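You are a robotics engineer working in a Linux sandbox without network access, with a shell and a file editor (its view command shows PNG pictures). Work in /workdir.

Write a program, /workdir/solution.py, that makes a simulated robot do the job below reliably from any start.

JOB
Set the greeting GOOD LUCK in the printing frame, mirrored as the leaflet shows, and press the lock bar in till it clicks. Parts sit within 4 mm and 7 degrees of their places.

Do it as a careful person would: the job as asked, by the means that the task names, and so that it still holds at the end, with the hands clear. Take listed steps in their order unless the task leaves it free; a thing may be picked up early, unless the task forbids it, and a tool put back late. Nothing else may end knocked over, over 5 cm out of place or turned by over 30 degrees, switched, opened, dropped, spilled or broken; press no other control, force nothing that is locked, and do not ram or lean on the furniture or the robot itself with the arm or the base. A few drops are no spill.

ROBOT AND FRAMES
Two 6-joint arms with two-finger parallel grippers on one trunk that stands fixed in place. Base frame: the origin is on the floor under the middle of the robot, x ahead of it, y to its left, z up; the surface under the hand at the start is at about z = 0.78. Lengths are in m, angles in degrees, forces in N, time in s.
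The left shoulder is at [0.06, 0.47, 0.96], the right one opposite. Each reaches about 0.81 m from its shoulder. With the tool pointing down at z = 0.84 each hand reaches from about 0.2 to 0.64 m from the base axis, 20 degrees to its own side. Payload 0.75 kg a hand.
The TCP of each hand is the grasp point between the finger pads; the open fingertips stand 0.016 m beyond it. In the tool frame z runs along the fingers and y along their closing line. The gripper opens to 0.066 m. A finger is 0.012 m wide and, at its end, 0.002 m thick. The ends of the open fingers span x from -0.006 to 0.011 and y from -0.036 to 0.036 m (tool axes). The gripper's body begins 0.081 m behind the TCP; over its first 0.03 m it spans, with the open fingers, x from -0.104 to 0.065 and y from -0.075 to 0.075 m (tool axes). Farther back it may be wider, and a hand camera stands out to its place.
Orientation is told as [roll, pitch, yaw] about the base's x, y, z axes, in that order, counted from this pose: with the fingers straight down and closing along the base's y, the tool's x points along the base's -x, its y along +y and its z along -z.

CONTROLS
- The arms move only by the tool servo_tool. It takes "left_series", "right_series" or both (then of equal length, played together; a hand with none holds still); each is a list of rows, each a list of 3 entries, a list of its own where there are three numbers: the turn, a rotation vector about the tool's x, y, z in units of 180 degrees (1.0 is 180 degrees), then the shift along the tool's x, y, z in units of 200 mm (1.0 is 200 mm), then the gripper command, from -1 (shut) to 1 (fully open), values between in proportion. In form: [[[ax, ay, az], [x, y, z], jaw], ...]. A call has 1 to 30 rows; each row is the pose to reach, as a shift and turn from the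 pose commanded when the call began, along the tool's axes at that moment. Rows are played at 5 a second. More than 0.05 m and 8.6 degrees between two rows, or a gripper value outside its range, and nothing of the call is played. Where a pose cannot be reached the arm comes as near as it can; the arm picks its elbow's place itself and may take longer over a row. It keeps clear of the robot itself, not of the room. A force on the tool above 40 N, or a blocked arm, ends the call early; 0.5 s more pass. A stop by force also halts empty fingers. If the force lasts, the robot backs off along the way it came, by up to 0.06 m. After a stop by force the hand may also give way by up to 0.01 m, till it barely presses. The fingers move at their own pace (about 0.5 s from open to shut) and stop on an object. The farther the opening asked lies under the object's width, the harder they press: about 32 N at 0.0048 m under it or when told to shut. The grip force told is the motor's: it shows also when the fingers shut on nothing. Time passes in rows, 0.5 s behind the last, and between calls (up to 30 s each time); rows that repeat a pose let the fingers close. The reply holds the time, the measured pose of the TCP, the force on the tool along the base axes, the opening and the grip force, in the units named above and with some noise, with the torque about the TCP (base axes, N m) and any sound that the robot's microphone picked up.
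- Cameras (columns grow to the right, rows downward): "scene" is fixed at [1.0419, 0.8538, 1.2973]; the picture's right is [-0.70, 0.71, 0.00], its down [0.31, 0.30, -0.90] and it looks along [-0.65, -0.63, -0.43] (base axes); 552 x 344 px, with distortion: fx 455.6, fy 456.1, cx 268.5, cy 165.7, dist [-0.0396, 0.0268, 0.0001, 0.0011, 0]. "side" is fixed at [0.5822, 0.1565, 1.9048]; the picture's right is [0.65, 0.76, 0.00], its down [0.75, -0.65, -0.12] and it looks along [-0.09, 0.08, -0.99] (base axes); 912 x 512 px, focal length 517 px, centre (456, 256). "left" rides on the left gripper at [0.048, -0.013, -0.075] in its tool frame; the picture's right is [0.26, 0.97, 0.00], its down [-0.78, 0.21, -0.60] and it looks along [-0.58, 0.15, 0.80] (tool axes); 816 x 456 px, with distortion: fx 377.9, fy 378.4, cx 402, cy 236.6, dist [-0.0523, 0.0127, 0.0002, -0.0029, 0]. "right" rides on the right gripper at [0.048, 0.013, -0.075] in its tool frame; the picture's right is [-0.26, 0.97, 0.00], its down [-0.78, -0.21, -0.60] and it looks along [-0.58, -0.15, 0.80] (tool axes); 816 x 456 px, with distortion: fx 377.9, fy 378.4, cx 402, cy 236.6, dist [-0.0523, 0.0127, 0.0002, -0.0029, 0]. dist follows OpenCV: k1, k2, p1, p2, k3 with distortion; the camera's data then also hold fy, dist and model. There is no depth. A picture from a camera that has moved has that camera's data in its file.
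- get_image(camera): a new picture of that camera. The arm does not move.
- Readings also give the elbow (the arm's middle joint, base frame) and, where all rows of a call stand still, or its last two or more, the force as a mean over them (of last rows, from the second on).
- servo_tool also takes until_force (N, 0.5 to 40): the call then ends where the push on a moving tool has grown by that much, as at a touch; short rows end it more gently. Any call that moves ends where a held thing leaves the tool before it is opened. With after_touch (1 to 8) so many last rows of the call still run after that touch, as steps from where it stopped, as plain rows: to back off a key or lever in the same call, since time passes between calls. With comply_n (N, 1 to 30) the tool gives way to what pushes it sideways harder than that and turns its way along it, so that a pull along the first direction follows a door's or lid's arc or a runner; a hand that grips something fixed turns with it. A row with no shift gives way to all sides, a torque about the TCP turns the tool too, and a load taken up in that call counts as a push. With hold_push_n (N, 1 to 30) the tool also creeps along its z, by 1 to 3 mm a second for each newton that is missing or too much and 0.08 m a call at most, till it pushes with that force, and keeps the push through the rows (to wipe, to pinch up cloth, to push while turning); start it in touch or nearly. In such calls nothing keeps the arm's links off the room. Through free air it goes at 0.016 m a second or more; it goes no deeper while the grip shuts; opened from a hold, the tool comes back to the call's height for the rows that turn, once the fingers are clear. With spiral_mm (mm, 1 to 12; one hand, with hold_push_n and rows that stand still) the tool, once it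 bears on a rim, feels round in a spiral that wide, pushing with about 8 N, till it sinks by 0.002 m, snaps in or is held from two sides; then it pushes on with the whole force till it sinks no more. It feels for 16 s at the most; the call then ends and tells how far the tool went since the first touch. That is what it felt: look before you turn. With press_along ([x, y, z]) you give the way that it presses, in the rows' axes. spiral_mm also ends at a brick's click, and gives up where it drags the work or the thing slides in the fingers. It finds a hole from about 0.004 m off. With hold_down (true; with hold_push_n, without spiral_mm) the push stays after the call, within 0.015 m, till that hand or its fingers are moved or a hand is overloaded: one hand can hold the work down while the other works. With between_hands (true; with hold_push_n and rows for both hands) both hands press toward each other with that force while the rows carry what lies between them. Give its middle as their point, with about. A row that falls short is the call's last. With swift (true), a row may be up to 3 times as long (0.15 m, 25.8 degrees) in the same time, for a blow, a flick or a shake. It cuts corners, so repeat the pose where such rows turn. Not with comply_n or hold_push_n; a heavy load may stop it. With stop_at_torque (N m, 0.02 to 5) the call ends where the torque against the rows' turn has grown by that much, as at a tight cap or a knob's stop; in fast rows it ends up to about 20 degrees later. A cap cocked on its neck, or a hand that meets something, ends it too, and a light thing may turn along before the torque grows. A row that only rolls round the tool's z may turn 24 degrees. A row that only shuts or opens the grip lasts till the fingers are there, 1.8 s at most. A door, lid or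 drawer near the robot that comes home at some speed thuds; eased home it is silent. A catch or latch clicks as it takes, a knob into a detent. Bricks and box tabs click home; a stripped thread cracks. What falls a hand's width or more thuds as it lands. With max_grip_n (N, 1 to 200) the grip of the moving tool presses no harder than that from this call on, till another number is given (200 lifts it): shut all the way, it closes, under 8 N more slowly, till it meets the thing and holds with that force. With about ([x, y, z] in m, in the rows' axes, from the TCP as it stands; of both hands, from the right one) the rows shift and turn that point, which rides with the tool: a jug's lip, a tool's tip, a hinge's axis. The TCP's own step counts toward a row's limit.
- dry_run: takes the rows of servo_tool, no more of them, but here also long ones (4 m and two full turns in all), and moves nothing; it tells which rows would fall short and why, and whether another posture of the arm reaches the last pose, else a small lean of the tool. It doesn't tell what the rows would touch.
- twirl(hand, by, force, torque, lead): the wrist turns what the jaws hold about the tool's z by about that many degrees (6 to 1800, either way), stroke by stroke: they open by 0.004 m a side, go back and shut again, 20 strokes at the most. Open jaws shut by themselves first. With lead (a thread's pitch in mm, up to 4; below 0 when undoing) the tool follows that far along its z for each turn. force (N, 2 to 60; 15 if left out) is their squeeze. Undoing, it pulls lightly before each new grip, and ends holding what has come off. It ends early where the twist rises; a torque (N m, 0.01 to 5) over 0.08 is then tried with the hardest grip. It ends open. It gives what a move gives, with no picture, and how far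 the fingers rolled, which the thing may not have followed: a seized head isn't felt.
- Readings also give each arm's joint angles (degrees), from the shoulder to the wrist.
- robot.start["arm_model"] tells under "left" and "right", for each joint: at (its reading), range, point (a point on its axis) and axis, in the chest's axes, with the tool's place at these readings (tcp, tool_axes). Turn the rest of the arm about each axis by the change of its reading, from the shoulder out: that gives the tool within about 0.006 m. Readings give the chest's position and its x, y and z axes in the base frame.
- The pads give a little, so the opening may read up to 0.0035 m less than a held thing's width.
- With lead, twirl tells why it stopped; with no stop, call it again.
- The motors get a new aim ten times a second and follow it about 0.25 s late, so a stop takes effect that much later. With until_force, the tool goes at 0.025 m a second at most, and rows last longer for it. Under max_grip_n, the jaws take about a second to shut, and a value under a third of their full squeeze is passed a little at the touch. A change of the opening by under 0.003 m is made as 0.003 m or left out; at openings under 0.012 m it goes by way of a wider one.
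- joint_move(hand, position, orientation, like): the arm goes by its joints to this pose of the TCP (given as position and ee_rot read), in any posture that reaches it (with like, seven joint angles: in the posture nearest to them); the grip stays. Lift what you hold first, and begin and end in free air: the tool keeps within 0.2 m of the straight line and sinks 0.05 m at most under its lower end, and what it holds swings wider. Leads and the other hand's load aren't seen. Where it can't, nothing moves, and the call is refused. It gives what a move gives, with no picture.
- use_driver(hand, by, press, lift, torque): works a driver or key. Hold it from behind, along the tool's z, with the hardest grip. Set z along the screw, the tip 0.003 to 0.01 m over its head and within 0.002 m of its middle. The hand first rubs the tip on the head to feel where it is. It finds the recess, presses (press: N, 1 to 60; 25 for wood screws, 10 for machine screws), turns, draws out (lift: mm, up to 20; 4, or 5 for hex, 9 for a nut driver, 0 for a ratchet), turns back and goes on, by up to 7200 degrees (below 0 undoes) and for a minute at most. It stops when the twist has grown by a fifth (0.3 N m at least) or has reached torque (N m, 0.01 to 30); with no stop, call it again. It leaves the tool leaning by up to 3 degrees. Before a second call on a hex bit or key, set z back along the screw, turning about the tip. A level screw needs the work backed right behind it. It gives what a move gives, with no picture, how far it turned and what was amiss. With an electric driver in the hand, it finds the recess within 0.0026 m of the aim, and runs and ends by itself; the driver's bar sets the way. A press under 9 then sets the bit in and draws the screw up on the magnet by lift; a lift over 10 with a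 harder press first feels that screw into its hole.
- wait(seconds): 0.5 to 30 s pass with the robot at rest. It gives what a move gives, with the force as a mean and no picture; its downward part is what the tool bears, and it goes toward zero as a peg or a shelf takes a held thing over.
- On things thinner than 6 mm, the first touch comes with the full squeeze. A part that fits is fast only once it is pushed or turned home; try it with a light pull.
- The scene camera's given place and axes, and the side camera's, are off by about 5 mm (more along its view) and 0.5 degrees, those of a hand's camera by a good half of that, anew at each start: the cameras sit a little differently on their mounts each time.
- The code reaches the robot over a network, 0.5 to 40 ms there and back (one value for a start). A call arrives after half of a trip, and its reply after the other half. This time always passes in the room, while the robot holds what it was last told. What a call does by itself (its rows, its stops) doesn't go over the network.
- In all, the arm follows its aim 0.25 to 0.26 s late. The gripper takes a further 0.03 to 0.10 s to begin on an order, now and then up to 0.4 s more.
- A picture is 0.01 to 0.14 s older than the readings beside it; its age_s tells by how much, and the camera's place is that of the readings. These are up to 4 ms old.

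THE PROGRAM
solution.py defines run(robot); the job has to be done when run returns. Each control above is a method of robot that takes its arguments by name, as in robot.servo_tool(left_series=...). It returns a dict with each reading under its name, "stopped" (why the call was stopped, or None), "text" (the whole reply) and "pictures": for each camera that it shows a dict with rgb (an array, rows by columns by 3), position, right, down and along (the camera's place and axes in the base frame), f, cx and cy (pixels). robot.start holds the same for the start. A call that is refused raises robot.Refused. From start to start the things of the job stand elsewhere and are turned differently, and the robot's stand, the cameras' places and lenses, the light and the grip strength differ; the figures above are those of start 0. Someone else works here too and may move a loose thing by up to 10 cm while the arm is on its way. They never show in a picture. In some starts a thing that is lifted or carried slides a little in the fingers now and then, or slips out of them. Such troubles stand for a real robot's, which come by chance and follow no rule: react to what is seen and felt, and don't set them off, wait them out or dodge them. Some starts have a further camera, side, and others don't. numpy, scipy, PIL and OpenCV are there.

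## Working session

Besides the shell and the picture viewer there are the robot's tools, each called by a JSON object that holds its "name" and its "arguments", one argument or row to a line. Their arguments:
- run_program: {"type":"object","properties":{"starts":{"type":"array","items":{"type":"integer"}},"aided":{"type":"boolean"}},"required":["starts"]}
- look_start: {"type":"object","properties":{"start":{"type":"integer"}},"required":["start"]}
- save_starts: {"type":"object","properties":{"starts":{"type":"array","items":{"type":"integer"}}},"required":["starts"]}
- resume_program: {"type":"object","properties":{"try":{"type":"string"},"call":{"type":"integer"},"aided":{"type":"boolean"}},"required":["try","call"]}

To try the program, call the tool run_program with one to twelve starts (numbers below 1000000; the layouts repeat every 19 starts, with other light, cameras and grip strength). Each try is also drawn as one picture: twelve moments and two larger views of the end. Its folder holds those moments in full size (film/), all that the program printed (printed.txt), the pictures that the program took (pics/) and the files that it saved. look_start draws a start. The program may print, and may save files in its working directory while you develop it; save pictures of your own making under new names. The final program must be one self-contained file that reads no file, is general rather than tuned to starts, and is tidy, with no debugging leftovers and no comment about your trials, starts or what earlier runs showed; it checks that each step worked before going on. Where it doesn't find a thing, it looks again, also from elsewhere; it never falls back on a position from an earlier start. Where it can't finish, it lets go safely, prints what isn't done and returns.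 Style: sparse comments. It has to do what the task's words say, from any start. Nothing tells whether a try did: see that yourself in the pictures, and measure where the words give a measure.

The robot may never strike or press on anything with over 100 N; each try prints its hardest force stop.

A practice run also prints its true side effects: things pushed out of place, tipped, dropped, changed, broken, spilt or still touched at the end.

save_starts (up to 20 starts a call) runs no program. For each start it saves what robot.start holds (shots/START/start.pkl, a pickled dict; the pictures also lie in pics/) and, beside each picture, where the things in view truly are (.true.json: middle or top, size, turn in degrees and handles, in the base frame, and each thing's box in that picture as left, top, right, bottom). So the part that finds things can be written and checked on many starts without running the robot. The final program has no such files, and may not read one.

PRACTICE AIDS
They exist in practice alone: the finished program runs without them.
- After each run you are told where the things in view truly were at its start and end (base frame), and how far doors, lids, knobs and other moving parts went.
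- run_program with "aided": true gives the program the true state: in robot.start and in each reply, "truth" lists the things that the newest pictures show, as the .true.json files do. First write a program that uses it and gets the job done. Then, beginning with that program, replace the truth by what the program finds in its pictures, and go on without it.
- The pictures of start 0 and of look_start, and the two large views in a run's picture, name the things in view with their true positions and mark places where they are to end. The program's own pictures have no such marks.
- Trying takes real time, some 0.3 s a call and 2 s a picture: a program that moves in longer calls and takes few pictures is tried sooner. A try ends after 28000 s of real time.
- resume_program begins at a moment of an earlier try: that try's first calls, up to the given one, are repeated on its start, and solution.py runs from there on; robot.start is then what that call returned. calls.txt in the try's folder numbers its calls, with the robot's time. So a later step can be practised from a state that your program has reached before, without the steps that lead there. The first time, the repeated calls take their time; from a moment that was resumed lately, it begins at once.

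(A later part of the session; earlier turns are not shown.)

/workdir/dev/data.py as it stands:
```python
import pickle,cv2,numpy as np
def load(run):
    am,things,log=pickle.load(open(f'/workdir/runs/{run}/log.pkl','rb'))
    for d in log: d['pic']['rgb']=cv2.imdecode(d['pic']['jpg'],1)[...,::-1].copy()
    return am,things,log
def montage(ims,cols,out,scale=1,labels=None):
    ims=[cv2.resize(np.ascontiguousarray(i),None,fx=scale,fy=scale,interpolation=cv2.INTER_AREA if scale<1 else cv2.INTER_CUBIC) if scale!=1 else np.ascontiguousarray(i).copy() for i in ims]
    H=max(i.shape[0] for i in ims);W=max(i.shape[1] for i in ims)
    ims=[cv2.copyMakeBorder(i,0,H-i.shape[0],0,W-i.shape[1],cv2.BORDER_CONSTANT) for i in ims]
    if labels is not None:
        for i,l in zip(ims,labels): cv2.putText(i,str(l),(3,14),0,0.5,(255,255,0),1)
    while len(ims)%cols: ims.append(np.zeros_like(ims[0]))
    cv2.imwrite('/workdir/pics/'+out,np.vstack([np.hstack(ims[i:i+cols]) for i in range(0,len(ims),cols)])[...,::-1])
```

```bash
cd /workdir && cat dev/hook.py dev/t5.py dev/rec.py dev/surv.py dev/lk.py dev/ed.py dev/fr4.py; python3 dump2.py | head -70
```

```text
# ---- dev hook
import pickle as _pk, traceback as _tb, time as _time, os as _os, sys as _sys
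np.set_printoptions(precision=1, suppress=True, linewidth=200)
class _Proxy:
    def __init__(s, robot):
        s._r = robot; s.Refused = robot.Refused; s.start = robot.start; s.log = [('start', {}, s._pack(robot.start))]; s.t = robot.start.get('time_s', 0); s.base = 0
    def _pack(s, r):
        r = dict(r)
        if r.get('pictures'):
            r['pictures'] = {k: dict(p, rgb=cv2.imencode('.png', p['rgb'])[1]) for k, p in r['pictures'].items() if k in ('left', 'right')}
        return r
    def __getattr__(s, name):
        f = getattr(s._r, name)
        def call(**kw):
            try: r = f(**kw)
            except s._r.Refused as e:
                s.log.append((name, kw, {'refused': str(e)})); _say('REFUSED', name, e); raise
            s.t = r.get('time_s', s.t)
            for line in r.get('text', '').split('\n'):
                if any(w in line.lower() for w in ('sound', 'heard', 'click', 'thud', 'stopped', 'short')): _say('TEXT', line[:300])
            s.log.append((name, kw, s._pack(r))); return r
        return call
_P = None; _notes = []; _looks = []; _out = open('trace.txt', 'w')
def _n(): return _P.base + len(_P.log) - 1
def _say(*a): print('%4d %5.0f' % (_n(), _P.t), *a, file=_out, flush=True)
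def _mm(step): return np.r_[step[:3] * 1000, np.degrees(step[3:])]
def _wrap(cls, name):
    def deco(f):
        old = getattr(cls, name)
        setattr(cls, name, lambda self, *a, **k: f(old, self, *a, **k))
    return deco
def _world(job): return [(b.name, b.at.copy(), b.stretch.copy()) for b in job.bodies]
def _state(job):
    return dict(n=_n(), arms=[{k: v for k, v in a.__dict__.items() if k not in ('robot', 'reply', 'load')} for a in job.arms], bodies=_world(job),
                active=job.active and job.active.name, other={k: v for k, v in job.__dict__.items() if k not in ('robot', 'arms', 'bodies', 'active') and not k.startswith('_')})
def _restore(job, st):
    for a, d in zip(job.arms, st['arms']): a.__dict__.update(d)
    job.bodies = []
    for name, at, stretch in st['bodies']:
        b = Body(name, at, FIXED if name == 'board' else SEEN); b.stretch = stretch; job.bodies.append(b)
    job.active = next((a for a in job.arms if a.name == st['active']), None); job.__dict__.update(st['other'])
@_wrap(Arm, 'follow')
def _(old, self, path, *a, **k):
    q0, l0, c0, w0 = self.q, self.learned.copy(), self.command, self.way
    old(self, path, *a, **k)
    _notes.append(dict(n=_n(), hand=self.name, q0=q0, path=np.array(path), q=self.q, cmd=self.command, cmd0=c0, way0=w0, way=self.way, learned=l0, a=a, k=k))
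@_wrap(Arm, 'settle')
def _(old, self, goal, *a, **k):
    n = _n(); d = length(origin(goal) - origin(self.hand())); old(self, goal, *a, **k)
    _say('   settle %.0f in %d' % (d * 1000, _n() - n), _mm(step_between(goal, self.hand())), 'F', np.array(self.reply[self.name + '_force']).round())
@_wrap(Arm, 'grip')
def _(old, self, o, **k):
    old(self, o, **k); _say('   grip %.1f -> %.1f F %.0f' % (o * 1000, self.opening * 1000, self.reply[self.name + '_finger_force']))
@_wrap(Workshop, 'photo')
def _(old, self, arm):
    self._view = old(self, arm); return self._view
@_wrap(Workshop, 'look')
def _(old, self, arm, sought=None):
    before = sought and sought.at; held = arm.held; w0 = _world(self); t = _time.process_time(); d0 = arm.drift
    try: return old(self, arm, sought)
    finally:
        v = self._view; fr = self.find('frame')
        _looks.append(dict(n=_n(), hand=arm.name, q=v.q, opening=v.opening, at=v.at, cih=arm.camera_in_hand, before=w0, after=_world(self), model=arm.camera(v.q), drift0=d0, held0=held,
                           load=arm.load and self.bodies.index(arm.load), sought=sought and sought in self.bodies and self.bodies.index(sought)))
        s = ['  look %.1fs drift' % (_time.process_time() - t), _mm(step_between(arm.camera(v.q), v.at))]
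        if sought: s += ['|', sought.name, _mm(step_between(before, sought.at)), 's%.2f/%d' % support([v], sought, self.bodies)]
        if arm.load: s += ['| held', _mm(step_between(held, arm.held)), 's%.2f/%d' % support([v], arm.load, self.bodies)]
        b = arm.load or sought
        if b and fr and b is not fr and length(b.centre - fr.centre) < .08:
            k = min((k for k in range(len(SLOTS)) if SLOTS[k][0] == b.name), key=lambda k: length(origin(inverse(fr.at) @ b.at) - SLOTS[k][1]), default=None)
            if k is not None: s += ['| slot', min((_mm(step_between(p, inverse(fr.at) @ b.at)) for p in slot_poses(k)), key=lambda e: abs(e[5]))]
        _say(*s)
@_wrap(Workshop, 'take_stock')
def _(old, self, views, *a):
    t = _time.process_time(); old(self, views, *a)
    _say('stock %.0fs' % (_time.process_time() - t), len(views), ' '.join('%s(%.0f,%.0f,%.0f T%.0f)' % (b.name, *(b.centre * 1000 - [0, 0, 780]), np.degrees(np.arccos(np.clip(b.at[2, 2], -1, 1)))) for b in self.bodies))
@_wrap(Job, 'plan')
def _(old, self, body, *a, **k):
    t = _time.process_time(); r = old(self, body, *a, **k)
    if r: _say('plan %.1fs' % (_time.process_time() - t), body.name, r[0].name, 'axis', np.abs(r[1][:3, 1]).argmax(), 'lean %.0f -> %.0f' % tuple(np.degrees(np.arccos(-(p @ r[1])[2, 2] * .9999)) for p in (body.at, r[3])), body.centre * 1000, '->', origin(r[3]) * 1000, 'SLOT' if r[4] else 'stage')
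    return r
@_wrap(Job, 'step')
def _(old, self):
    _pk.dump(_state(self), open('state_%d.pkl' % _n(), 'wb')); _say('STEP'); return old(self)
@_wrap(Workshop, 'survey')
def _(old, self):
    if not _RESUME: return old(self)
    _restore(self, _RESUME)
_RESUME = None
if globals().get('RESUME'): _RESUME = _pk.load(open('/workdir/runs/%s/state_%d.pkl' % RESUME, 'rb'))
_run = run
def run(robot):
    global _P
    _P = p = _Proxy(robot); t = _time.process_time()
    if _RESUME:
        p.base = _RESUME['n']; p.start = dict(_pk.load(open('/workdir/shots/0/start.pkl', 'rb')))
    try: _run(p)
    except Exception: print(_tb.format_exc()[-900:]); _say(_tb.format_exc())
    finally:
        print('cpu %.0f calls %d pics %d' % (_time.process_time() - t, len(p.log), sum(c[0] == 'get_image' for c in p.log)))
        _pk.dump((p.log, _notes, _looks, p.base), open('log.pkl', 'wb'))
from surv import *
import pickle
for n in map(int,sys.argv[1:]):
    arms,V=calibrated(n);board=S.find_board(V[:8]);lf=S.find_leaflet(V[:8],board)
    board.expected=S.shifted(board.at,(.7845-board.centre[2])*S.Z);board.doubt[2]=.0003
    S.refine(V,[board],[],(4,3,2,2),True,list(arms.values()),S.match_features(V))
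    t=time.time()
    found=S.find_things(V,board.centre+[.02,0,0],(.4,.68),[board],('frame','spacer','lock'))
    compare(n,found,V,[board]);print('  t %.0f'%(time.time()-t),board.centre*1000,lf is not None)
    pickle.dump(({h:(a.calibration,a.camera_in_hand) for h,a in arms.items()},[v.at for v in V]),open(f'cache_{RUNS[n]}.pkl','wb'))
    pickle.dump([(b.name,b.at,b.stretch) for b in [board,S.find_leaflet(V,board)]+found],open(f'world_{n}.pkl','wb'))
    for b in found:
        if b.name=='block': print('   ',b.centre,S.turn_to_letter(V,b,found),'up',(b.at[:3,:3]@S.FACES[:,:,2].T)[2].round(1))
    del V,arms
import pickle,cv2,numpy as np,json,glob
def loadlog(run):
    log,notes=pickle.load(open(f'/workdir/runs/{run}/log.pkl','rb'))[:2]
    return log,notes
def unpack(r):
    r=dict(r)
    if r.get('pictures'): r['pictures']={k:dict(p,rgb=cv2.imdecode(p['rgb'],1)) for k,p in r['pictures'].items()}
    return r
def truth(n):
    th={}
    for f in sorted(glob.glob(f'/workdir/shots/{n%19}/pics/*.true.json')):
        for t in json.load(open(f))['things']:
            nm=t['name'];nm=nm[7].upper() if nm.startswith('letter') else {'printing frame':'frame','project board':'board','spacer bar':'spacer','lock bar':'lock'}.get(nm,nm)
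            th[(nm,tuple(t['centre']))]=dict(t,name=nm)
    return list(th.values())
import sys,time,pickle,numpy as np,cv2
from rec import *
from data import montage
import sol as S
np.set_printoptions(precision=2,suppress=True,linewidth=200)
RUNS={n:f'008_start{n}' if n in(1,5) else f'009_start{n}' for n in(0,1,2,3,4,5,6,8,9,10,11,12)}
class R: pass
def views_of(run):
    log,_=loadlog(run);rb=R();rb.start=unpack(log[0][2]);arms={h:S.Arm(rb,h) for h in('left','right')};V=[]
    for n,kw,r in log[1:]:
        if n=='get_image': a=arms[kw['camera']];V.append(S.View(a,unpack(r)['pictures'][a.name]))
        else:
            for a in arms.values(): a.read(r)
    return arms,V
import os
def calibrated(n,run=None):
    run=run or RUNS[n];arms,V=views_of(run);f=f'cache_{run}.pkl'
    if os.path.exists(f):
        A,P=pickle.load(open(f,'rb'))
        for h,a in arms.items(): a.calibration,a.camera_in_hand=A[h]
        for v,p in zip(V,P): v.at=v.expected=p;v.mask_fingers()
    else:
        for a in arms.values(): assert S.find_fingers(a,[v for v in V if v.arm is a][:4])
        for v in V: v.mask_fingers()
        S.calibrate(V,S.match_features(V))
        pickle.dump(({h:(a.calibration,a.camera_in_hand) for h,a in arms.items()},[v.at for v in V]),open(f,'wb'))
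    return arms,V
def draw(v,bodies,s=1):
    im=cv2.resize((v.image**.8*255).astype(np.uint8),None,fx=s,fy=s,interpolation=cv2.INTER_CUBIC)
    for b in bodies:
        for u in v.edges(b,bodies)[1]: cv2.circle(im,tuple(np.round(((u+.5)*s-.5)*16).astype(int)),12,(255,0,255),-1,cv2.LINE_AA,4)
    return im
def crop(v,bodies,P,r=.03,px=220):
    u=v.project(P);k=r*v.focus[0]/v.local(P)[2];s=px/2/k;M=np.array([[s,0,px/2-s*u[0]],[0,s,px/2-s*u[1]]])
    im=cv2.warpAffine((v.image**.8*255).astype(np.uint8),M,(px,px),flags=cv2.INTER_CUBIC)
    for b in bodies:
        for w in v.edges(b,bodies)[1]: cv2.circle(im,tuple(np.round((M@np.r_[w,1])*16).astype(int)),14,(255,0,255),-1,cv2.LINE_AA,4)
    return im
def compare(n,found,V,known):
    T=[t for t in truth(n) if len(t['name'])==1 or t['name'] in('frame','spacer','lock')];out=[];bad=[];left=list(found)
    for t in T:
        b=min(left,key=lambda b:np.linalg.norm(b.centre-t['centre']),default=None)
        if b is None or np.linalg.norm((b.centre-t['centre'])[:2])>.012: out.append('MISSING '+t['name']);bad.append((t['name'],np.array(t['centre'])));continue
        left.remove(b);tilt=np.degrees(np.arccos(b.at[2,2]));yaw=np.degrees(np.arctan2(b.at[1,0],b.at[0,0]));per=180 if b.name in('O','spacer','lock') else 360
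        dy=(yaw-t['yaw']+per/2)%per-per/2;sup=S.support(S.nearest_views(V,b.centre),b,known+found)[0]
        if b.name=='block': out.append(f"?{t['name']}(T{t['tilt']} fit{min(np.degrees(np.arccos(np.abs(b.at[2,:3])))):.0f} {(b.half*2000).round(1)} s{sup:.2f})");bad.append((t['name'],b.centre))
        elif b.name!=t['name'] or (abs(tilt-t['tilt'])>3 and b.name!='spacer') or (abs(dy)>3 and t['tilt']<45): out.append(f"WRONG {t['name']}->{b.name} tilt {tilt:.0f}/{t['tilt']} dyaw {dy:.0f}");bad.append((t['name'],b.centre))
        else: out.append(f"{b.name}{sup*100:.0f}")
    for b in left: out.append(f'EXTRA {b.name} {b.centre}');bad.append(('x',b.centre))
    print(n,' '.join(out));return bad
# show looks of a run:  lk.py run n1 n2 ...
import sys,pickle,numpy as np,cv2
from rec import unpack
from data import montage
import sol as S
np.set_printoptions(precision=1,suppress=True,linewidth=200)
class R: pass
def load(run):
    log,notes,looks,base=pickle.load(open(f'/workdir/runs/{run}/log.pkl','rb'))
    return log,notes,{l['n']:l for l in looks},base
_rb=R();_rb.start=pickle.load(open('/workdir/shots/0/start.pkl','rb'))
def bodies(w):
    out=[]
    for name,at,st in w: b=S.Body(name,at,S.FIXED if name=='board' else S.SEEN);b.stretch=st;out.append(b)
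    return out
def view(log,base,l):
    a=S.Arm(_rb,l['hand']);a.q,a.opening,a.camera_in_hand=l['q'],l['opening'],l['cih']
    v=S.View(a,unpack(log[l['n']-base][2])['pictures'][l['hand']]);v.at=v.expected=l['at'];return v
def draw(v,B,s=1):
    im=cv2.resize((v.image**.7*255).astype(np.uint8),None,fx=s,fy=s,interpolation=cv2.INTER_CUBIC)
    for b in B:
        for u in v.edges(b,B)[1]: cv2.circle(im,tuple(np.round(((u+.5)*s-.5)*16).astype(int)),20,(255,0,255) if b.name=='frame' else (0,255,255),-1,cv2.LINE_AA,4)
    return im
if __name__=='__main__':
    log,notes,looks,base=load(sys.argv[1]);ims=[]
    for n in map(int,sys.argv[2:]):
        l=looks[n];ims.append(draw(view(log,base,l),bodies(l['after'])))
        if l['load'] and 'truth' in log[n-base][2]:
            c=S.origin(l['after'][l['load']][1]);t=min(log[n-base][2]['truth'],key=lambda t:np.linalg.norm(t['centre']-c));print(n,t['name'],t.get('tilt'),t.get('yaw'),(t['centre']-c)*1000)
    montage(ims,2 if len(ims)<5 else 3,'m.png',1 if len(ims)<5 else .7,sys.argv[2:])
def sub(f,a,b,n=1):
    f='/workdir/src/'+f if '/' not in f else f
    s=open(f).read(); assert a in s,(f,a); open(f,'w').write(s.replace(a,b) if n==0 else s.replace(a,b,n))
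def cut(f,a,b,new):
    f='/workdir/src/'+f if '/' not in f else f
    s=open(f).read(); i=s.index(a); j=s.index(b,i+1) if b else len(s); open(f,'w').write(s[:i]+new+s[j:])
from lk import *
np.set_printoptions(precision=2,suppress=True,linewidth=220)
log,notes,looks,base=load(sys.argv[1])
D=np.degrees
for n in notes:
    if int(sys.argv[2])<=n['n']<=int(sys.argv[3]):
        L=S.gravity_load(n['q'])
        print(n['n'],len(n['path']),'dcmd',D(n['cmd']-n['cmd0'])[:5],'dq',D(n['q']-n['q0'])[:5],'lag',D(n['cmd']-n['q']+S.Arm.SAG*L)[:5],'err',D(n['q']-n['path'][-1])[:5])
0 card offcut(566,137,3 y0) C(344,232,21 y72) D(486,24,11 y0 T90) G(265,-238,21 y112) K(277,-111,21 y-147) L(278,80,21 y-152) O(266,6,21 y129) O(364,-151,21 y165) P(415,-213,21 y-88) Q(287,153,21 y-98) T(351,153,21 y-83) U(366,117,21 y-89) lock(462,-92,17 y178 T90) FRAME(382,0,17 y-90) board(347,0,4 y-90) sp(473,104,8 y93 T90)
1 card offcut(616,137,3 y0) C(311,69,21 y-16) D(486,-282,11 y-75 T90) G(518,-166,17 y122 T24) K(314,-89,21 y-42) L(327,278,10 y64 T90) O(313,10,21 y-39) O(380,215,21 y51) P(465,-213,21 y-88) Q(337,153,21 y-98) T(401,153,21 y-83) U(449,149,21 y67) lock(422,-96,18 y-1 T90) FRAME(432,0,17 y-90) board(397,0,4 y-90) sp(355,112,17 y-3)
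2 card offcut(666,187,3 y0) C(563,253,17 y134 T24) D(463,-132,21 y86) G(583,-124,13 y103 T90) K(373,-14,21 y-71) L(496,122,21 y-101) O(412,147,21 y-107) O(538,112,21 y107) P(508,-177,21 y-88) Q(382,190,21 y-98) T(446,190,21 y-83) U(470,251,21 y120) lock(433,-177,18 y168 T90) FRAME(475,-8,17 y113) board(441,37,4 y-90) sp(369,99,17 y-88)
3 card offcut(666,187,3 y0) C(492,247,21 y-146) D(376,-20,21 y-116) G(556,-56,21 y6) K(384,-143,21 y168) L(318,164,10 y143 T90) O(342,-139,21 y102) O(383,240,21 y-124) P(516,-182,21 y-89) Q(395,187,21 y-99) T(459,185,21 y-84) U(586,26,12 y-9 T90) lock(433,-187,18 y166 T90) FRAME(487,32,17 y-91) board(452,33,4 y-91) sp(381,96,17 y-89)
4 card offcut(566,237,3 y0) C(258,142,21 y25) D(262,-148,21 y-32) G(330,-156,21 y40) K(366,-78,21 y-115) L(260,264,21 y92) O(350,-2,21 y65) O(390,290,21 y28) P(410,-125,21 y-92) Q(307,249,21 y-102) T(370,244,21 y-87) U(436,30,21 y-37) lock(304,91,18 y96 T90) FRAME(460,135,17 y-18) board(356,92,4 y-94) sp(300,196,17 y-25)
5 card offcut(666,87,3 y0) C(580,174,13 y-109 T90) D(572,60,16 y-119 T30) G(585,-277,13 y-80 T90) K(516,39,21 y85) L(440,196,21 y94) O(402,-270,21 y-119) O(477,60,21 y-175) P(515,-263,21 y-88) Q(387,103,21 y-98) T(451,103,21 y-83) U(540,115,21 y121) lock(346,-123,18 y-111 T90) FRAME(511,-89,17 y-48) board(447,-50,4 y-90) sp(387,-9,17 y70)
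6 card offcut(616,187,3 y0) C(359,292,21 y-22) D(468,124,21 y24) G(474,-222,11 y148 T90) K(472,-102,21 y148) L(298,260,21 y71) O(305,-37,21 y75) O(408,272,21 y115) P(463,-155,21 y-88) Q(337,212,21 y-98) T(401,212,21 y-83) U(421,151,21 y103) lock(319,-195,17 y139 T80) FRAME(413,21,17 y5) board(396,59,4 y-90) sp(330,138,17 y-68)
7 C(335,302,21 y-62) D(451,-34,21 y91) G(367,-55,21 y110) K(293,-141,21 y53) L(254,280,21 y-5) O(439,156,21 y-159) O(452,-96,21 y-90) P(419,-156,21 y-88) Q(289,209,21 y-98) T(353,209,21 y-83) U(256,166,21 y75) lock(290,47,18 y89 T90) palette tile(600,-295,3 y-93) FRAME(385,56,17 y-90) board(350,56,4 y-90) sp(458,250,17 y98)
8 card offcut(616,37,3 y0) C(477,-204,21 y-153) D(380,-1,21 y-155) G(414,-148,21 y132) K(353,-367,15 y-164 T24) L(420,-53,21 y-3) O(435,107,21 y88) O(522,-335,15 y91 T23) P(465,-313,21 y-88) Q(337,53,21 y-98) T(401,53,21 y-83) U(431,-204,21 y-50) lock(296,-217,18 y-76 T90) FRAME(513,-57,16 y-82 T5) board(397,-100,4 y-90) sp(341,-271,17 y-92)
9 card offcut(566,237,3 y0) C(257,303,21 y-75) D(379,-50,21 y-168) G(380,-157,21 y174) K(355,-108,21 y-38) L(422,196,21 y-47) O(360,159,21 y144) O(375,336,21 y153) P(431,-121,21 y-86) Q(292,241,21 y-96) T(356,243,21 y-81) U(486,194,12 y162 T86) lock(286,26,20 y-91) FRAME(407,50,17 y-76) board(356,90,4 y-88) sp(279,161,17 y12)
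10 card offcut(566,187,3 y0) C(456,228,21 y22) D(485,172,11 y-43 T90) G(265,-142,21 y-11) K(483,-97,12 y152 T90) L(411,194,21 y-8) O(367,-48,21 y-73) O(480,-206,11 y150 T90) P(415,-163,21 y-88) Q(287,203,21 y-98) T(351,203,21 y-83) U(360,54,21 y83) lock(323,-75,18 y101 T90) FRAME(465,59,16 y102 T5) board(347,50,4 y-90) sp(272,269,17 y-175)
11 C(384,317,21 y69) D(365,-85,21 y10) G(364,-4,21 y-130) K(455,-63,21 y-27) L(323,331,21 y170) O(311,291,21 y104) O(362,-149,21 y152) P(413,-126,21 y-89) Q(294,243,21 y-99) T(358,242,21 y-84) U(331,184,21 y172) lock(273,-162,18 y113 T85) paper towel(620,-104,4 y0) FRAME(434,119,17 y56) board(350,89,4 y-91) sp(279,152,17 y-89)
12 card offcut(616,187,3 y0) C(485,162,21 y-9) D(307,-6,21 y6) G(401,-43,21 y137) K(502,-99,21 y58) L(432,282,21 y3) O(341,-58,21 y-162) O(347,-175,21 y-32) P(467,-161,21 y-87) Q(333,203,21 y-97) T(397,204,21 y-82) U(292,225,21 y-97) lock(512,72,16 y-118 T77) FRAME(409,54,17 y-89) board(396,51,4 y-89) sp(396,144,17 y-7)
13 card offcut(566,187,3 y0) C(244,267,21 y96) D(263,-174,21 y-72) G(308,-155,21 y24) K(421,150,21 y-91) L(305,292,21 y-96) O(477,-86,13 y59 T90) O(489,132,13 y-85 T86) P(411,-171,21 y-89) Q(290,198,21 y-99) T(354,196,21 y-84) U(485,263,13 y101 T90) lock(278,-15,18 y-118 T90) FRAME(382,43,17 y-91) board(347,43,4 y-91) sp(317,134,17 y13)
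14 C(478,101,11 y-86 T90) D(391,-161,21 y-26) G(450,-172,21 y-175) K(253,-268,21 y112) L(386,171,21 y165) O(255,-224,21 y-89) O(327,37,21 y112) P(416,-280,21 y-87) Q(279,82,21 y-97) T(343,84,21 y-82) U(444,198,15 y-114 T29) lock(326,-295,18 y108 T90) paper towel(620,-254,4 y0) FRAME(378,-68,17 y-89) board(343,-69,4 y-89) sp(275,-36,17 y87)
15 card offcut(616,187,3 y0) C(388,88,21 y-22) D(534,-195,13 y101 T90) G(453,-82,21 y-52) K(511,-122,21 y116) L(431,244,21 y122) O(307,-200,21 y7) O(506,131,21 y-60) P(473,-174,21 y-87) Q(340,190,21 y-97) T(404,191,21 y-82) U(336,66,21 y-108) lock(478,201,18 y167 T90) FRAME(502,28,17 y92) board(402,38,4 y-89) sp(302,222,17 y91)
16 card offcut(616,187,3 y0) C(303,137,21 y180) D(344,-25,21 y29) G(466,151,21 y-41) K(338,37,21 y114) L(297,289,21 y-37) O(486,-71,21 y35) O(518,143,17 y-47 T24) P(459,-167,21 y-89) Q(338,201,21 y-99) T(402,200,21 y-84) U(537,251,13 y60 T89) lock(533,-168,11 y-99) FRAME(482,32,17 y-91) board(395,47,4 y-91) sp(387,-21,17 y-96)
17 C(490,98,21 y-104) D(427,53,21 y1) G(304,-208,21 y-78) K(512,48,18 y140 T25) L(473,142,21 y-173) O(481,-148,21 y-155) O(518,189,11 y89 T90) P(468,-272,21 y-87) Q(332,91,21 y-97) T(396,93,21 y-82) U(367,29,21 y51) lock(401,-186,18 y37 T90) paper towel(670,-254,4 y0) FRAME(430,-59,17 y-89) board(395,-60,4 y-89) sp(322,0,17 y-87)
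18 ink pad lid(590,318,20 y73) C(326,344,21 y-5) D(374,192,21 y-5) G(269,-97,21 y-49) K(254,-44,21 y-59) L(485,279,13 y-79 T90) O(401,266,21 y58) O(452,-12,21 y16) P(415,-113,21 y-88) Q(287,253,21 y-98) T(351,253,21 y-83) U(415,313,21 y-86) lock(339,-164,16 y81 T91) FRAME(396,89,17 y173) board(347,100,4 y-90) sp(268,170,17 y79)
```

```bash
cd /workdir && ls runs/010_start11 | head -30; ls runs/010_start11/film; cat runs/010_start11/calls.txt | tail -5; sed -n 1,140p runs/010_start11/trace.txt | cut -c1-220
```

```text
calls.txt
film
film.png
log.pkl
pics
printed.txt
solution.py
state_127.pkl
state_149.pkl
state_174.pkl
state_204.pkl
state_246.pkl
state_266.pkl
state_283.pkl
state_306.pkl
state_328.pkl
state_347.pkl
state_388.pkl
state_62.pkl
state_81.pkl
state_98.pkl
trace.txt
00_0s.png
01_31s.png
02_59s.png
03_81s.png
04_107s.png
05_176s.png
06_230s.png
07_291s.png
08_361s.png
09_426s.png
10_527s.png
11_636s.png
384 631.5 s servo_tool
385 632.9 s servo_tool
386 634.6 s servo_tool
387 635.5 s servo_tool
388 635.5 s get_image
  62   120 stock 37s 26 board(348,90,5 T0) frame(432,120,15 T0) spacer(278,153,18 T0) lock(267,-164,18 T90) D(363,-83,21 T0) O(361,-148,21 T1) K(454,-62,21 T1) U(329,185,21 T1) P(411,-125,21 T1) T(355,242,21 T1) G(363,-2
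  62   120 STEP
  62   120 plan 0.1s G left axis 1 lean 1 -> 1 [363.1  -2.5 800.7] -> [425.5 165.5 805. ] SLOT
  64   154   look 0.3s drift [-0.8  0.2 -0.1 -0.  -0.1  0.1] | G [-0.1 -0.2 -0.5  1.3 -0.4  0.5] s0.98/85
  65   156    settle 13 in 1 [ 0.2 -0.7  0.   0.  -0.2 -0.2] F [-6.  9.  0.]
  66   157    settle 18 in 1 [ 0.4 -0.3  1.2 -0.1 -0.2  0.1] F [ 1. -2.  2.]
  67   158    grip 0.0 -> 24.2 F 33
  71   167   look 0.3s drift [-0.2 -0.  -0.4 -0.   0.  -0. ] | frame [ 0.2 -0.7 -0.4 -0.3 -0.   0.2] s0.94/174 | held [-0.4  0.  -0.1  0.   0.3 -0.8] s0.92/76 | slot [-4.2 -1.8 36.5  0.3 -0.1  0.7]
  72   169    settle 10 in 1 [ 0.   0.3 -0.3  0.3 -0.2  0.1] F [ 0. -1.  2.]
  73   171    settle 13 in 1 [0.3 0.4 0.6 0.  0.3 0. ] F [ 1. -1.  2.]
  75   172   look 0.3s drift [-0.2  0.  -0.7 -0.   0.  -0. ] | held [ 0.1 -0.  -0.2 -0.2 -0.  -0.5] s0.91/69 | slot [-2.3 -1.9  0.6  0.   0.3  0.8]
  77   175    settle 4 in 2 [-0.3 -1.8  0.  -0.4 -0.4 -0.2] F [ 8. -8. -3.]
  78   176    grip 29.3 -> 29.2 F 0
  80   178    grip 66.0 -> 66.0 F 0
  81   178   look 0.4s drift [-0.3  0.1 -0.4 -0.2  0.1  0.2] | G [0.1 0.7 0.4 0.2 0.1 0.7] s0.98/83 | slot [-0.9 -0.3  0.2 -0.1  0.2  0.5]
  81   178 STEP
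  81   178 plan 7.0s O right axis 1 lean 1 -> 1 [ 360.7 -147.7  800.7] -> [296.2   0.8 799.6] stage
  84   198   look 0.4s drift [ 1.3 -0.7 -0.7  0.2  0.1  0. ] | O [-0.2  0.1 -0.3  1.3  0.6  0.1] s1.00/93
  85   199    settle 14 in 1 [-0.2 -0.4 -0.1  0.   0.1  0.1] F [0. 0. 3.]
  88   203    settle 18 in 3 [-0.9 -0.5 -0.7 -0.2  0.   0.1] F [-3. -4. -1.]
  89   204    grip 0.0 -> 24.2 F 33
  92   209   look 0.3s drift [-0.2 -0.7 -0.2  0.2 -0.1 -0.1] | held [ 0.1 -0.1 -0.8  0.2 -0.3  0.1] s0.91/76
  93   211    settle 26 in 1 [-0.7 -0.9 -0.4 -0.   0.1  0. ] F [-1. -2.  2.]
  94   212    settle 7 in 1 [-0.7  0.3  0.8  0.1 -0.1  0.1] F [-0.  0.  4.]
  95   213    grip 33.4 -> 33.2 F 0
  97   216    grip 66.0 -> 66.0 F 0
  98   216   look 0.3s drift [-0.1 -1.5 -0.3  0.3 -0.1 -0.1] | O [ 0.4 -0.5 -0.3  0.6  0.5 -0.2] s0.99/93
  98   216 STEP
  98   216 plan 0.1s O left axis 1 lean 1 -> 1 [295.9   0.6 800.6] -> [413.3 146.3 805. ] SLOT
 103   231   look 0.2s drift [-0.8  0.7 -0.4  0.   0.2 -0. ] | O [ 0.1  0.4 -0.5 -0.5  0.2  0.3] s0.99/85
 106   235    settle 15 in 3 [-0.1  1.6 -1.  -0.1  0.2  0.1] F [-2.  6.  0.]
 109   239    settle 17 in 3 [-0.4 -0.1 -1.1  0.1  0.  -0.1] F [ 3. -8. -2.]
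 110   240    grip 0.0 -> 24.2 F 33
 114   251   look 0.3s drift [ 0.9  0.3 -0.1 -0.1  0.   0.1] | frame [-2.8 -3.6 -0.3 -0.9 -0.9 -0.1] s0.94/78 | held [-0.4 -0.  -0.8 -0.2 -0.3 -0.3] s0.93/76 | slot [ 2.7 -5.4 37.2  1.4 -0.6  0.1]
 116   254    settle 13 in 2 [-0.8  0.1 -0.9  0.2  0.2 -0. ] F [ 5. -5. -2.]
 119   257    settle 12 in 3 [ 0.9 -0.1  1.   0.   0.   0. ] F [ 1. -1. -5.]
 121   259   look 0.3s drift [ 1.2  0.4 -0.2 -0.   0.1  0.1] | held [-0.   0.   0.2  0.1  0.2 -0.2] s0.93/76 | slot [-2.9 -3.4  1.2 -0.4  0.1  0.1]
 123   262    settle 5 in 2 [ 1.3 -0.   0.7 -0.2 -0.3 -0.2] F [-4.  4.  4.]
 124   263    grip 29.4 -> 29.3 F 1
 126   266    grip 66.0 -> 66.0 F 0
 127   266   look 0.4s drift [ 1.3  0.3 -0.2 -0.   0.2  0.1] | O [-0.1 -0.1  1.1  1.2  0.8 -0.4] s0.99/81 | slot [ 1.  -0.4  0.8  0.5 -0.6 -0.3]
 127   266 STEP
 127   266 plan 0.1s O left axis 1 lean 1 -> 1 [308.5 291.6 800.5] -> [397.6 123.  804.9] SLOT
 129   272   look 0.4s drift [-0.  -0.  -0.2  0.   0.2  0.1] | O [-0.  -0.1 -0.1 -0.5 -0.5 -0.6] s1.00/87
 130   273    settle 14 in 1 [ 0.5  1.  -1.3 -0.   0.1  0. ] F [ 0. -1.  2.]
 131   275    settle 17 in 1 [ 0.5 -0.2  0.3  0.2 -0.1 -0.1] F [1. 0. 2.]
 132   276    grip 0.0 -> 24.2 F 33
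 135   283   look 0.4s drift [ 1.2  0.3 -0.2 -0.1  0.   0.1] | frame [ 3.1  4.6 -0.3  0.5 -0.1  0.1] s0.89/97 | held [-0.2 -0.1  0.1  0.1 -0.4 -0.5] s0.95/76 | slot [-4.7 -1.9 37.  -0.1  0.2  0.2]
 138   287    settle 11 in 3 [-0.8 -0.1 -0.6  0.1  0.1  0.1] F [-7.  5.  0.]
 141   291    settle 12 in 3 [-0.5  0.7 -0.7  0.1  0.2 -0.3] F [ 2. -4. -3.]
 143   293   look 0.4s drift [ 0.6  0.5 -0.4  0.  -0.1  0.2] | held [-0.1  0.2  0.3 -0.7  0.3 -0.1] s0.96/76 | slot [-2.5 -4.   0.3  0.3  0.3 -0.2]
 145   296    settle 5 in 2 [-0.1 -1.   0.4 -0.1 -0.1  0.2] F [ 8. -8. -3.]
 146   297    grip 29.3 -> 29.2 F 0
 148   299    grip 66.0 -> 66.0 F 0
 149   299   look 0.4s drift [ 1.1  0.4  0.  -0.   0.1  0.1] | O [ 0.3 -0.5  0.3  0.2  0.3 -0.8] s1.00/81 | slot [-0.6 -0.5  0.5  0.3 -0.3 -0.5]
 149   299 STEP
 149   299 plan 0.1s G left axis 1 lean 1 -> 1 [422.5 160.1 805.2] -> [425.8 165.7 804.7] SLOT
 152   307   look 0.4s drift [-0.1  0.2 -0.5 -0.   0.1 -0. ] | G [ 3.2  4.6  0.1 -2.8  0.5 -0.5] s0.96/78 | slot [-0.6 -0.5  0.5 -0.7  1.6  0.5]
 153   309    settle 16 in 1 [-0.9 -0.   0.1  0.3  0.2  0.1] F [ 0. -1.  3.]
 156   313    settle 18 in 3 [ 2.2 -0.9 -0.2 -0.1 -0.3 -0. ] F [-3.  2.  2.]
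 157   314    grip 0.0 -> 24.4 F 33
 160   317   look 0.4s drift [-0.2  0.3 -0.4 -0.   0.1  0. ] | frame [ 0.1  0.1 -0.2 -0.2 -0.1  0.1] s0.98/169 | held [-0.3 -0.  -0.3  0.6 -0.9 -1.3] s0.92/76 | slot [-2.4 -1.4 37.5  0.2  0.9  1.2]
 163   321    settle 11 in 3 [0.9 0.5 0.7 0.1 0.3 0. ] F [-5.  5.  1.]
 166   324    settle 14 in 3 [-2.3  0.4 -1.5  0.3  0.2 -0.2] F [-5.  5. -0.]
 168   326   look 0.3s drift [-0.1  0.4 -0.6 -0.   0.1  0. ] | held [ 0.2 -0.1 -0.3  0.2  0.1 -0.9] s0.95/62 | slot [-0.3 -2.6  0.7 -0.1 -0.   0.6]
 170   329    settle 3 in 2 [ 0.9 -1.1  1.6 -0.3 -0.5 -0. ] F [ 6. -7. -2.]
 171   330    grip 29.4 -> 29.3 F 0
 173   332    grip 66.0 -> 66.0 F 0
 174   332   look 0.3s drift [-0.2  0.  -0.5 -0.1  0.1  0.1] | G [-0.  -0.7  0.5  0.5  1.3  0.2] s0.99/82 | slot [-0.5 -1.3  0.4  0.5  0.3  0.1]
 174   332 STEP
 174   332 plan 0.1s D right axis 1 lean 30 -> 30 [363.2 -83.5 800.7] -> [388.3 108.7 804.8] SLOT
 177   342   look 0.3s drift [-0.6 -0.7 -0.3  0.1  0.1 -0.1] | D [ 0.6  0.1 -0.4  0.3 -1.2  0.7] s0.80/99
 179   345    settle 12 in 2 [ 1.   0.7  0.   0.1 -0.  -0.1] F [ 3.  5. -5.]
 182   349    settle 18 in 3 [ 1.  -0.3  0.   0.1  0.1 -0. ] F [ 3.  6. -4.]
 183   350    grip 0.0 -> 24.2 F 33
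 186   354   look 0.5s drift [ 0.1 -2.  -0.3  0.2  0.1  0.1] | frame [ 0.4  0.2 -0.  -0.2  0.1 -0.1] s0.98/160 | held [ 0.   0.1 -1.5  0.   7.8  0.5] s0.76/80 | slot [-7.5 -3.4 38.8  0.5  7.4 -0.3]
 189   358    settle 13 in 3 [ 0.1  0.5  0.8 -0.1  0.1 -0. ] F [ 5. 11. -4.]
 192   362    settle 14 in 3 [ 0.8 -0.9 -0.6  0.1  0.2 -0.3] F [1. 1. 3.]
 193   362   look 0.4s drift [-0.2 -2.8 -0.2  0.2  0.1  0.1] | held [ 0.   0.  -0.   0.3  0.2  0.1] s0.80/81 | slot [-4.9 -3.3 12.9 -0.1  0.3 -0.8]
 196   365    settle 5 in 3 [-0.2  0.   0.2 -0.1 -0.2  0. ] F [-4. -5.  2.]
 198   367   look 0.3s drift [-0.3 -3.8 -0.5  0.2  0.2  0. ] | held [ 0.1 -0.  -0.1  0.1  0.1 -0.3] s0.71/70 | slot [-1.9 -2.9  2.3  0.1  0.1  0.8]
 200   370    settle 4 in 2 [ 1.1 -0.7 -0.9 -0.2 -0.  -0. ] F [ 5.  8. -4.]
 201   370    grip 29.4 -> 29.3 F 0
 203   373    grip 66.0 -> 66.0 F 0
 204   373   look 0.5s drift [ 0.2 -5.9  0.8  0.2  0.3  0.3] | D [-1.9  0.2  0.7  0.   0.5 -2.3] s0.99/70 | slot [-0.6  0.  -0.2 -1.3  0.3 -2. ]
 204   373 STEP
 204   373 plan 0.1s spacer left axis 1 lean 2 -> 2 [277.3 153.4 797.9] -> [424.2 125.1 802.9] SLOT
 207   383   look 0.3s drift [-1.2 -0.1 -0.5  0.1 -0.1  0.1] | spacer [ 0.5 -0.8 -0.9  2.2 -3.2  0. ] s1.00/32
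 209   386    settle 12 in 2 [ 0.3  0.5 -1.6  0.3 -0.2 -0.1] F [-1.  3.  2.]
 212   390    settle 16 in 3 [-0.1  1.5  0.1  0.2 -0.1 -0.1] F [ 4. -4. -3.]
 213   391    grip 0.0 -> 14.9 F 33
 216   399   look 0.3s drift [ 1.  -2.3 -0.1 -0.2  0.1  0.1] | frame [-1.5  1.2 -1.1 -0.1 -0.5 -2. ] s0.94/69 | held [ 1.3 -0.3 -1.7  0.8 -0.9 -0.1] s1.00/39 | slot [ -4.9 -17.   39.9  -0.6  -0.3   2.1]
 219   402    settle 14 in 3 [-0.2 -0.2 -0.1 -0.1  0.   0. ] F [-7.  6. -0.]
 220   404    settle 13 in 1 [-0.1  0.4  0.  -0.1  0.  -0. ] F [ 2. -1.  2.]
 221   404   look 0.3s drift [ 1.3 -2.5 -0.5 -0.2  0.2  0.1] | held [ 0.9 -0.1 -0.4 -0.3 -0.7  0.2] s1.00/38 | slot [ -2.6 -13.9  13.    1.2  -0.8  -0.2]
 225   408    settle 3 in 4 [-1.1 -0.3 -0.2 -0.2 -0.  -0.2] F [-2.  2.  1.]
 227   410   look 0.3s drift [ 1.1 -2.5 -0.4 -0.3  0.2  0.2] | held [ 0.4 -0.  -0.2 -0.6 -0.2  0. ] s0.95/37 | slot [ -1.6 -13.7   2.1   0.4  -0.2  -0.2]
 228   411    grip 19.8 -> 19.7 F 0
 230   414    grip 66.0 -> 65.9 F 0
 231   414   look 0.5s drift [ 1.2 -2.7 -0.1 -0.3  0.2  0.1] | spacer [ 0.2  2.  -0.1 -0.4 -0.8  0.3] s0.95/75 | slot [  0.5 -12.8  -0.1  -0.3  -0.5   0.1]
 233   416   look 0.5s drift [ 0.9 -2.2 -0.3 -0.1  0.1  0. ] | frame [-0.2  0.7  0.3 -0.  -0.1 -0.1] s0.92/106
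 236   420    settle 13 in 3 [ 0.3 -0.6  0.5 -0.2  0.   0. ] F [ 5. -5. -2.]
 239   424    settle 18 in 3 [-1.   0.6 -1.1  0.1  0.4 -0.3] F [ 6. -5. -2.]
 240   425    grip 49.2 -> 49.0 F 0
 241   426    settle 1 in 1 [-0.1  0.   0.9 -0.1 -0.1  0.3] F [ 5. -5. -2.]
 242   427    grip 40.7 -> 42.0 F 4
 243   427    grip 49.2 -> 49.0 F 0
 245   430    grip 66.0 -> 66.0 F 0
 246   430   look 0.4s drift [ 1.3 -2.  -0.4 -0.1  0.2  0. ] | spacer [ 1.2  0.3 -0.1 -0.1  0.6  0.2] s0.67/27 | slot [ 0.7 -1.   0.1  0.4  0.5  0.2]
 246   430 STEP
 246   430 plan 0.1s L left axis 1 lean 8 -> 8 [320.4 332.4 800.5] -> [460.5 144.1 804.5] SLOT
 248   434   look 0.3s drift [ 0.7  0.2  0.4 -0.   0.2  0.1] | L [ 0.3  0.5 -0.5  0.7 -0.9 -0.2] s0.96/64
 249   436    settle 13 in 1 [ 0.5  0.4 -1.1 -0.   0.2 -0. ] F [ 1. -1.  3.]
 250   438    settle 17 in 1 [-0.1 -0.9  0.4  0.1  0.2  0.1] F [ 1. -0.  3.]
 251   438    grip 0.0 -> 24.2 F 32
 254   445   look 0.4s drift [ 0.3 -1.6 -0.2 -0.   0.  -0.1] | frame [ 0.2  0.7 -0.1  0.3  0.5 -0.3] s0.98/127 | held [-0.8  0.4  0.1 -0.4 -0.1 -0.1] s0.93/55 | slot [-4.4 -6.2 37.  -1.1 -0.2  0.5]
 257   449    settle 11 in 3 [ 0.8  0.5 -0.4  0.4 -0.3  0. ] F [ 8. -6. -2.]
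 258   451    settle 12 in 1 [-0.6  0.3 -0.4  0.2 -0.3  0. ] F [ 1. -1.  3.]
 260   453   look 0.4s drift [ 0.  -1.8 -0.5 -0.   0.  -0.1] | held [ 0.1 -0.1 -0.1  0.2  0.4 -0.1] s0.98/47 | slot [-1.8 -2.4  2.3  0.6  0.1 -0.2]
 262   455    settle 4 in 2 [ 0.9 -2.1  2.2 -0.4 -0.4 -0.1] F [ 9. -8. -2.]
 263   456    grip 29.4 -> 29.2 F 0
 265   459    grip 66.0 -> 66.0 F 0
 266   459   look 0.4s drift [ 3.6 -4.9 -0.8  0.  -0.2 -0. ] | L [ 2.8 -1.9 -0.2  0.5  0.2 -0.8] s0.98/56 | slot [-1.4 -6.6  0.5 -0.3 -0.2 -3.4]
 266   459 STEP
 266   459 plan 6.9s L left axis 0 lean 1 -> 1 [464.3 140.7 804.3] -> [298.9 120.7 799.6] stage
 268   470   look 0.2s drift [ 3.3 -3.4  0.2 -0.3 -0.2  0. ] | L [-0.6  1.8  1.3 -0.8 -0.3 -0.1] s0.99/78 | slot [-0.3 -6.4  1.6 -0.   0.6 -3.8]
 270   473    settle 15 in 2 [-0.5  0.2  0.5 -0.   0.2  0.2] F [ 6. -4. -3.]
 271   475    settle 18 in 1 [-0.3  0.5 -0.9  0.2  0.   0.2] F [-0.  1.  2.]
 272   476    grip 0.0 -> 18.2 F 33
 275   481   look 0.4s drift [ 1.  -2.   0.9 -0.2  0.3 -0.3] | held [-0.5  0.2 -0.  -0.2  0.1  0.1] s0.98/55
 277   484    settle 25 in 2 [-0.2  0.4 -0.2  0.4  0.1 -0.2] F [-2.  2.  1.]
 279   486    settle 7 in 2 [ 0.8 -1.3  1.2 -0.4 -0.   0. ] F [ 2. -5. 11.]
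 280   488    grip 27.4 -> 27.4 F 0
 282   490    grip 66.0 -> 66.0 F 0
 283   490   look 0.5s drift [ 1.  -3.2  1.   0.   0.5 -0. ] | L [-0.2 -0.2  0.1 -0.3  0.3  0.4] s0.96/69
 283   490 STEP
 283   490 plan 0.1s L left axis 1 lean 1 -> 1 [299.6 119.2 801.3] -> [456.3 147.8 805.3] SLOT
 285   495   look 0.2s drift [-0.  -0.7  0.7 -0.1 -0.   0.1] | L [-0.6  1.3 -0.2  0.7  0.2 -0. ] s1.00/72
 287   498    settle 14 in 2 [-0.5  0.6 -1.   0.1  0.1 -0. ] F [-3.  5.  1.]
 288   500    settle 17 in 1 [-0.9 -0.3 -0.3 -0.  -0.   0.1] F [-0. -0.  2.]
```

View /workdir/start0/pics/000_side.png

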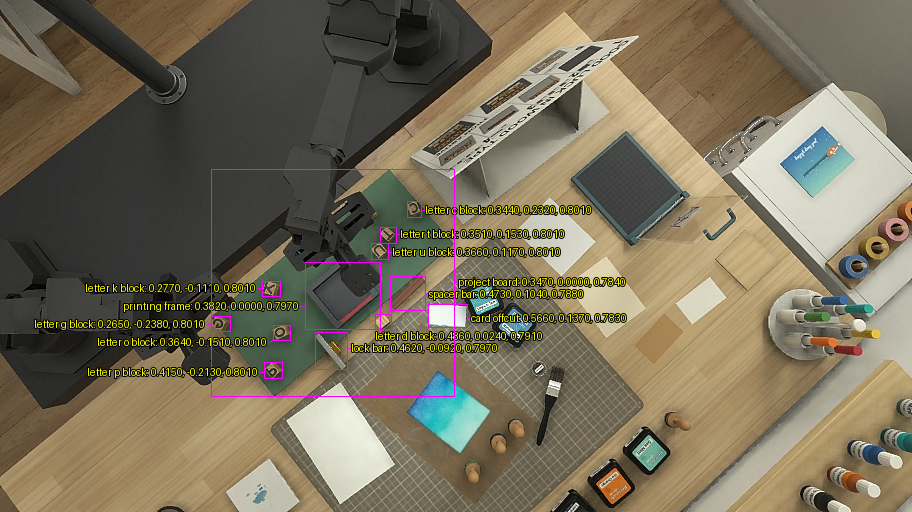

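```bash
cd /workdir && sed -n 140,260p runs/010_start11/trace.txt | cut -c1-200 | grep -v settle; cat runs/010_start11/printed.txt | tail; cd dev && python3 lk.py 010_start11 388
```

```text
 289   501    grip 0.0 -> 24.2 F 33
 292   506   look 0.3s drift [ 0.5 -2.2  0.  -0.2 -0.   0. ] | frame [-0.   0.5 -0.  -0.   0.2 -0.1] s0.94/126 | held [-0.2  0.3  0.1 -0.7  0.  -0.1] s1.00/57 | slot [-6.8 -6.8 34.3 -1.  -0.1  0.2]
 300   514   look 0.3s drift [ 0.6 -2.2  0.1 -0.1  0.   0. ] | held [ 0.  -0.  -0.1  0.  -0.1 -0.1] s0.91/57 | slot [-3.7 -4.4  5.2 -0.   0.2 -0.1]
 303   518    grip 29.4 -> 29.2 F 0
 305   521    grip 66.0 -> 66.0 F 0
 306   521   look 0.5s drift [ 1.1 -2.3  0.1 -0.1  0.  -0. ] | L [ 0.   0.3  0.3  1.   0.7 -0.1] s0.98/57 | slot [-0.8 -0.5  0.6  1.  -0.3 -0.2]
 306   521 STEP
 306   521 plan 0.1s U left axis 1 lean 2 -> 1 [329.1 185.6 800.2] -> [444.2 130.3 805.1] SLOT
 308   527   look 0.5s drift [ 0.5 -1.5  1.3 -0.1  0.3  0.1] | U [ 0.6 -1.4 -0.9 -0.3 -1.4 -0.1] s0.90/88
 312   533    grip 0.0 -> 24.2 F 33
 315   540   look 0.4s drift [ 0.5 -1.4  0.1  0.  -0.1  0.1] | frame [ 0.7  0.2 -0.6  0.4 -0.7  0.1] s0.91/92 | held [ 0.   0.2 -1.9  0.4 -0.8 -0.4] s0.84/76 | slot [-3.3 -4.4 39.7  0.9  1.2  0.7]
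 322   548   look 0.3s drift [ 0.5 -1.3 -0.4  0.  -0.1  0.1] | held [ 0.1  0.   0.4 -0.1  1.1  0.4] s0.90/67 | slot [-4.9 -2.1  5.  -0.2 -1.7 -0.7]
 325   551    grip 29.4 -> 29.3 F 0
 327   554    grip 66.0 -> 66.0 F 0
 328   554   look 0.5s drift [ 1.5 -2.1 -0.4  0.   0.2 -0.2] | U [ 2.1 -2.5 -0.3  1.7 -2.4 -0.2] s0.97/76 | slot [-1.1 -3.3 -0.1 -1.  -2.9  0.2]
 328   554 STEP
 328   554 plan 0.1s C left axis 1 lean 1 -> 1 [382.2 318.2 800.6] -> [431.  112.6 804.8] SLOT
 330   557   look 0.3s drift [1.2 1.5 1.2 0.2 0.1 0.1] | C [ 0.9  1.4  1.5 -0.1  0.4  0.1] s0.99/70
 334   562    grip 0.0 -> 24.2 F 32
 337   567   look 0.4s drift [ 0.4 -0.6 -0.5 -0.  -0.1  0. ] | frame [-0.  -0.3 -0.1  0.5 -0.4  0.3] s0.93/70 | held [-0.8 -0.   0.1 -0.2  0.2 -0.6] s0.98/62 | slot [-3.  -3.9 36.8  0.1  0.5  0.3]
 341   573   look 0.4s drift [ 0.3 -0.6 -0.4 -0.  -0.1 -0. ] | held [ 0.2 -0.1 -0.2  0.   0.4  0.3] s0.98/47 | slot [-2.7 -2.8  2.4  0.3 -0.8 -0.4]
 344   576    grip 29.3 -> 29.2 F 0
 346   579    grip 66.0 -> 66.0 F 0
 347   579   look 0.5s drift [ 0.8 -0.7 -0.  -0.   0.1 -0.2] | C [ 0.4 -0.5  0.5  0.3  0.3 -0.2] s1.00/56 | slot [ 0.  -1.   0.6  0.4  0.2 -0.6]
 347   579 STEP
 347   579 plan 0.1s K right axis 1 lean 30 -> 30 [453.8 -61.7 800.6] -> [417.3  94.4 804.8] SLOT
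 350   590   look 0.2s drift [-0.9 -0.1 -0.2  0.1 -0.   0.1] | K [ 1.2 -0.1 -0.8 -1.4 -0.9 -0.5] s0.86/94
 356   597    grip 0.0 -> 24.2 F 33
 359   603   look 0.5s drift [ 0.3 -2.2 -0.4  0.2  0.1 -0.1] | frame [-0.5  0.2 -0.1 -0.5  0.1 -0.1] s0.97/115 | held [-0.4  0.  -4.3 -0.2  8.6 -0.1] s0.66/76 | slot [-8.  -3.  37.9  0.5  8.2  0.5]
 366   611   look 0.5s drift [ 0.1 -2.1 -0.6  0.1  0.1 -0. ] | held [ 0.2  0.1 -0.3 -0.1  0.3  0.1] s0.72/76 | slot [-3.2 -3.2 16.1  0.   0.4 -0. ]
 372   617   look 0.6s drift [-0.  -3.8 -0.9 -0.  -0.   0. ] | held [-4.5 -0.  -3.4 -0.9 13.7  0.3] s0.59/66 | slot [-0.5 -5.2 10.7  0.7 13.4 -0.2]
 376   622   look 0.6s drift [-0.6 -5.6 -0.2 -0.2 -0.   0. ] | held [ 5.6 -0.1 -2.8  0.1  0.4 -0. ] s0.54/68 | slot [-6.4 -5.2 12.6  0.  -0.2  0.1]
 382   628   look 0.4s drift [ 0.9 -8.2 -1.2 -0.3 -0.  -0.1] | held [-2.9  0.2  4.3  1.  -0.5 -0.2] s0.61/62 | slot [ 4.  -7.1  7.6  0.  -1.6  0. ]
 385   633    grip 29.3 -> 29.3 F 1
 387   636    grip 66.0 -> 66.0 F 0
 388   636   look 0.6s drift [ -2.6 -11.   -0.2   0.2   0.3  -0.1] | K [-0.4 -0.4 -0.8  1.3  0.7  0.5] s0.91/78 | slot [ 0.  -5.3  0.2  0.4  0.4 -0.8]
 388   636 STEP
 388   636 Traceback (most recent call last):
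  File "solution.py", line 1769, in run
    try: _run(p)
         ~~~~^^^
  File "solution.py", line 1670, in run
    while not job.step():
              ~~~~~~~~^^
  File "solution.py", line 1702, in <lambda>
    setattr(cls, name, lambda self, *a, **k: f(old, self, *a, **k))
                                             ~^^^^^^^^^^^^^^^^^^^^
  File "solution.py", line 1756, in _
    _pk.dump(_state(self), open('state_%d.pkl' % _n(), 'wb')); _say('STEP'); return old(self)
                                                                                    ~~~^^^^^^
  File "solution.py", line 1663, in step
    self.move(parts[0], slot)
    ~~~~~~~~~^^^^^^^^^^^^^^^^
  File "solution.py", line 1642, in move
    raise Trouble(f'there is no way to move the {body.name}')
<run_path>.Trouble: there is no way to move the K

    _pk.dump(_state(self), open('state_%d.pkl' % _n(), 'wb')); _say('STEP'); return old(self)
                                                                                    ~~~^^^^^^
  File "solution.py", line 1663, in step
    self.move(parts[0], slot)
    ~~~~~~~~~^^^^^^^^^^^^^^^^
  File "solution.py", line 1642, in move
    raise Trouble(f'there is no way to move the {body.name}')
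<run_path>.Trouble: there is no way to move the K

cpu 108 calls 389 pics 83
```

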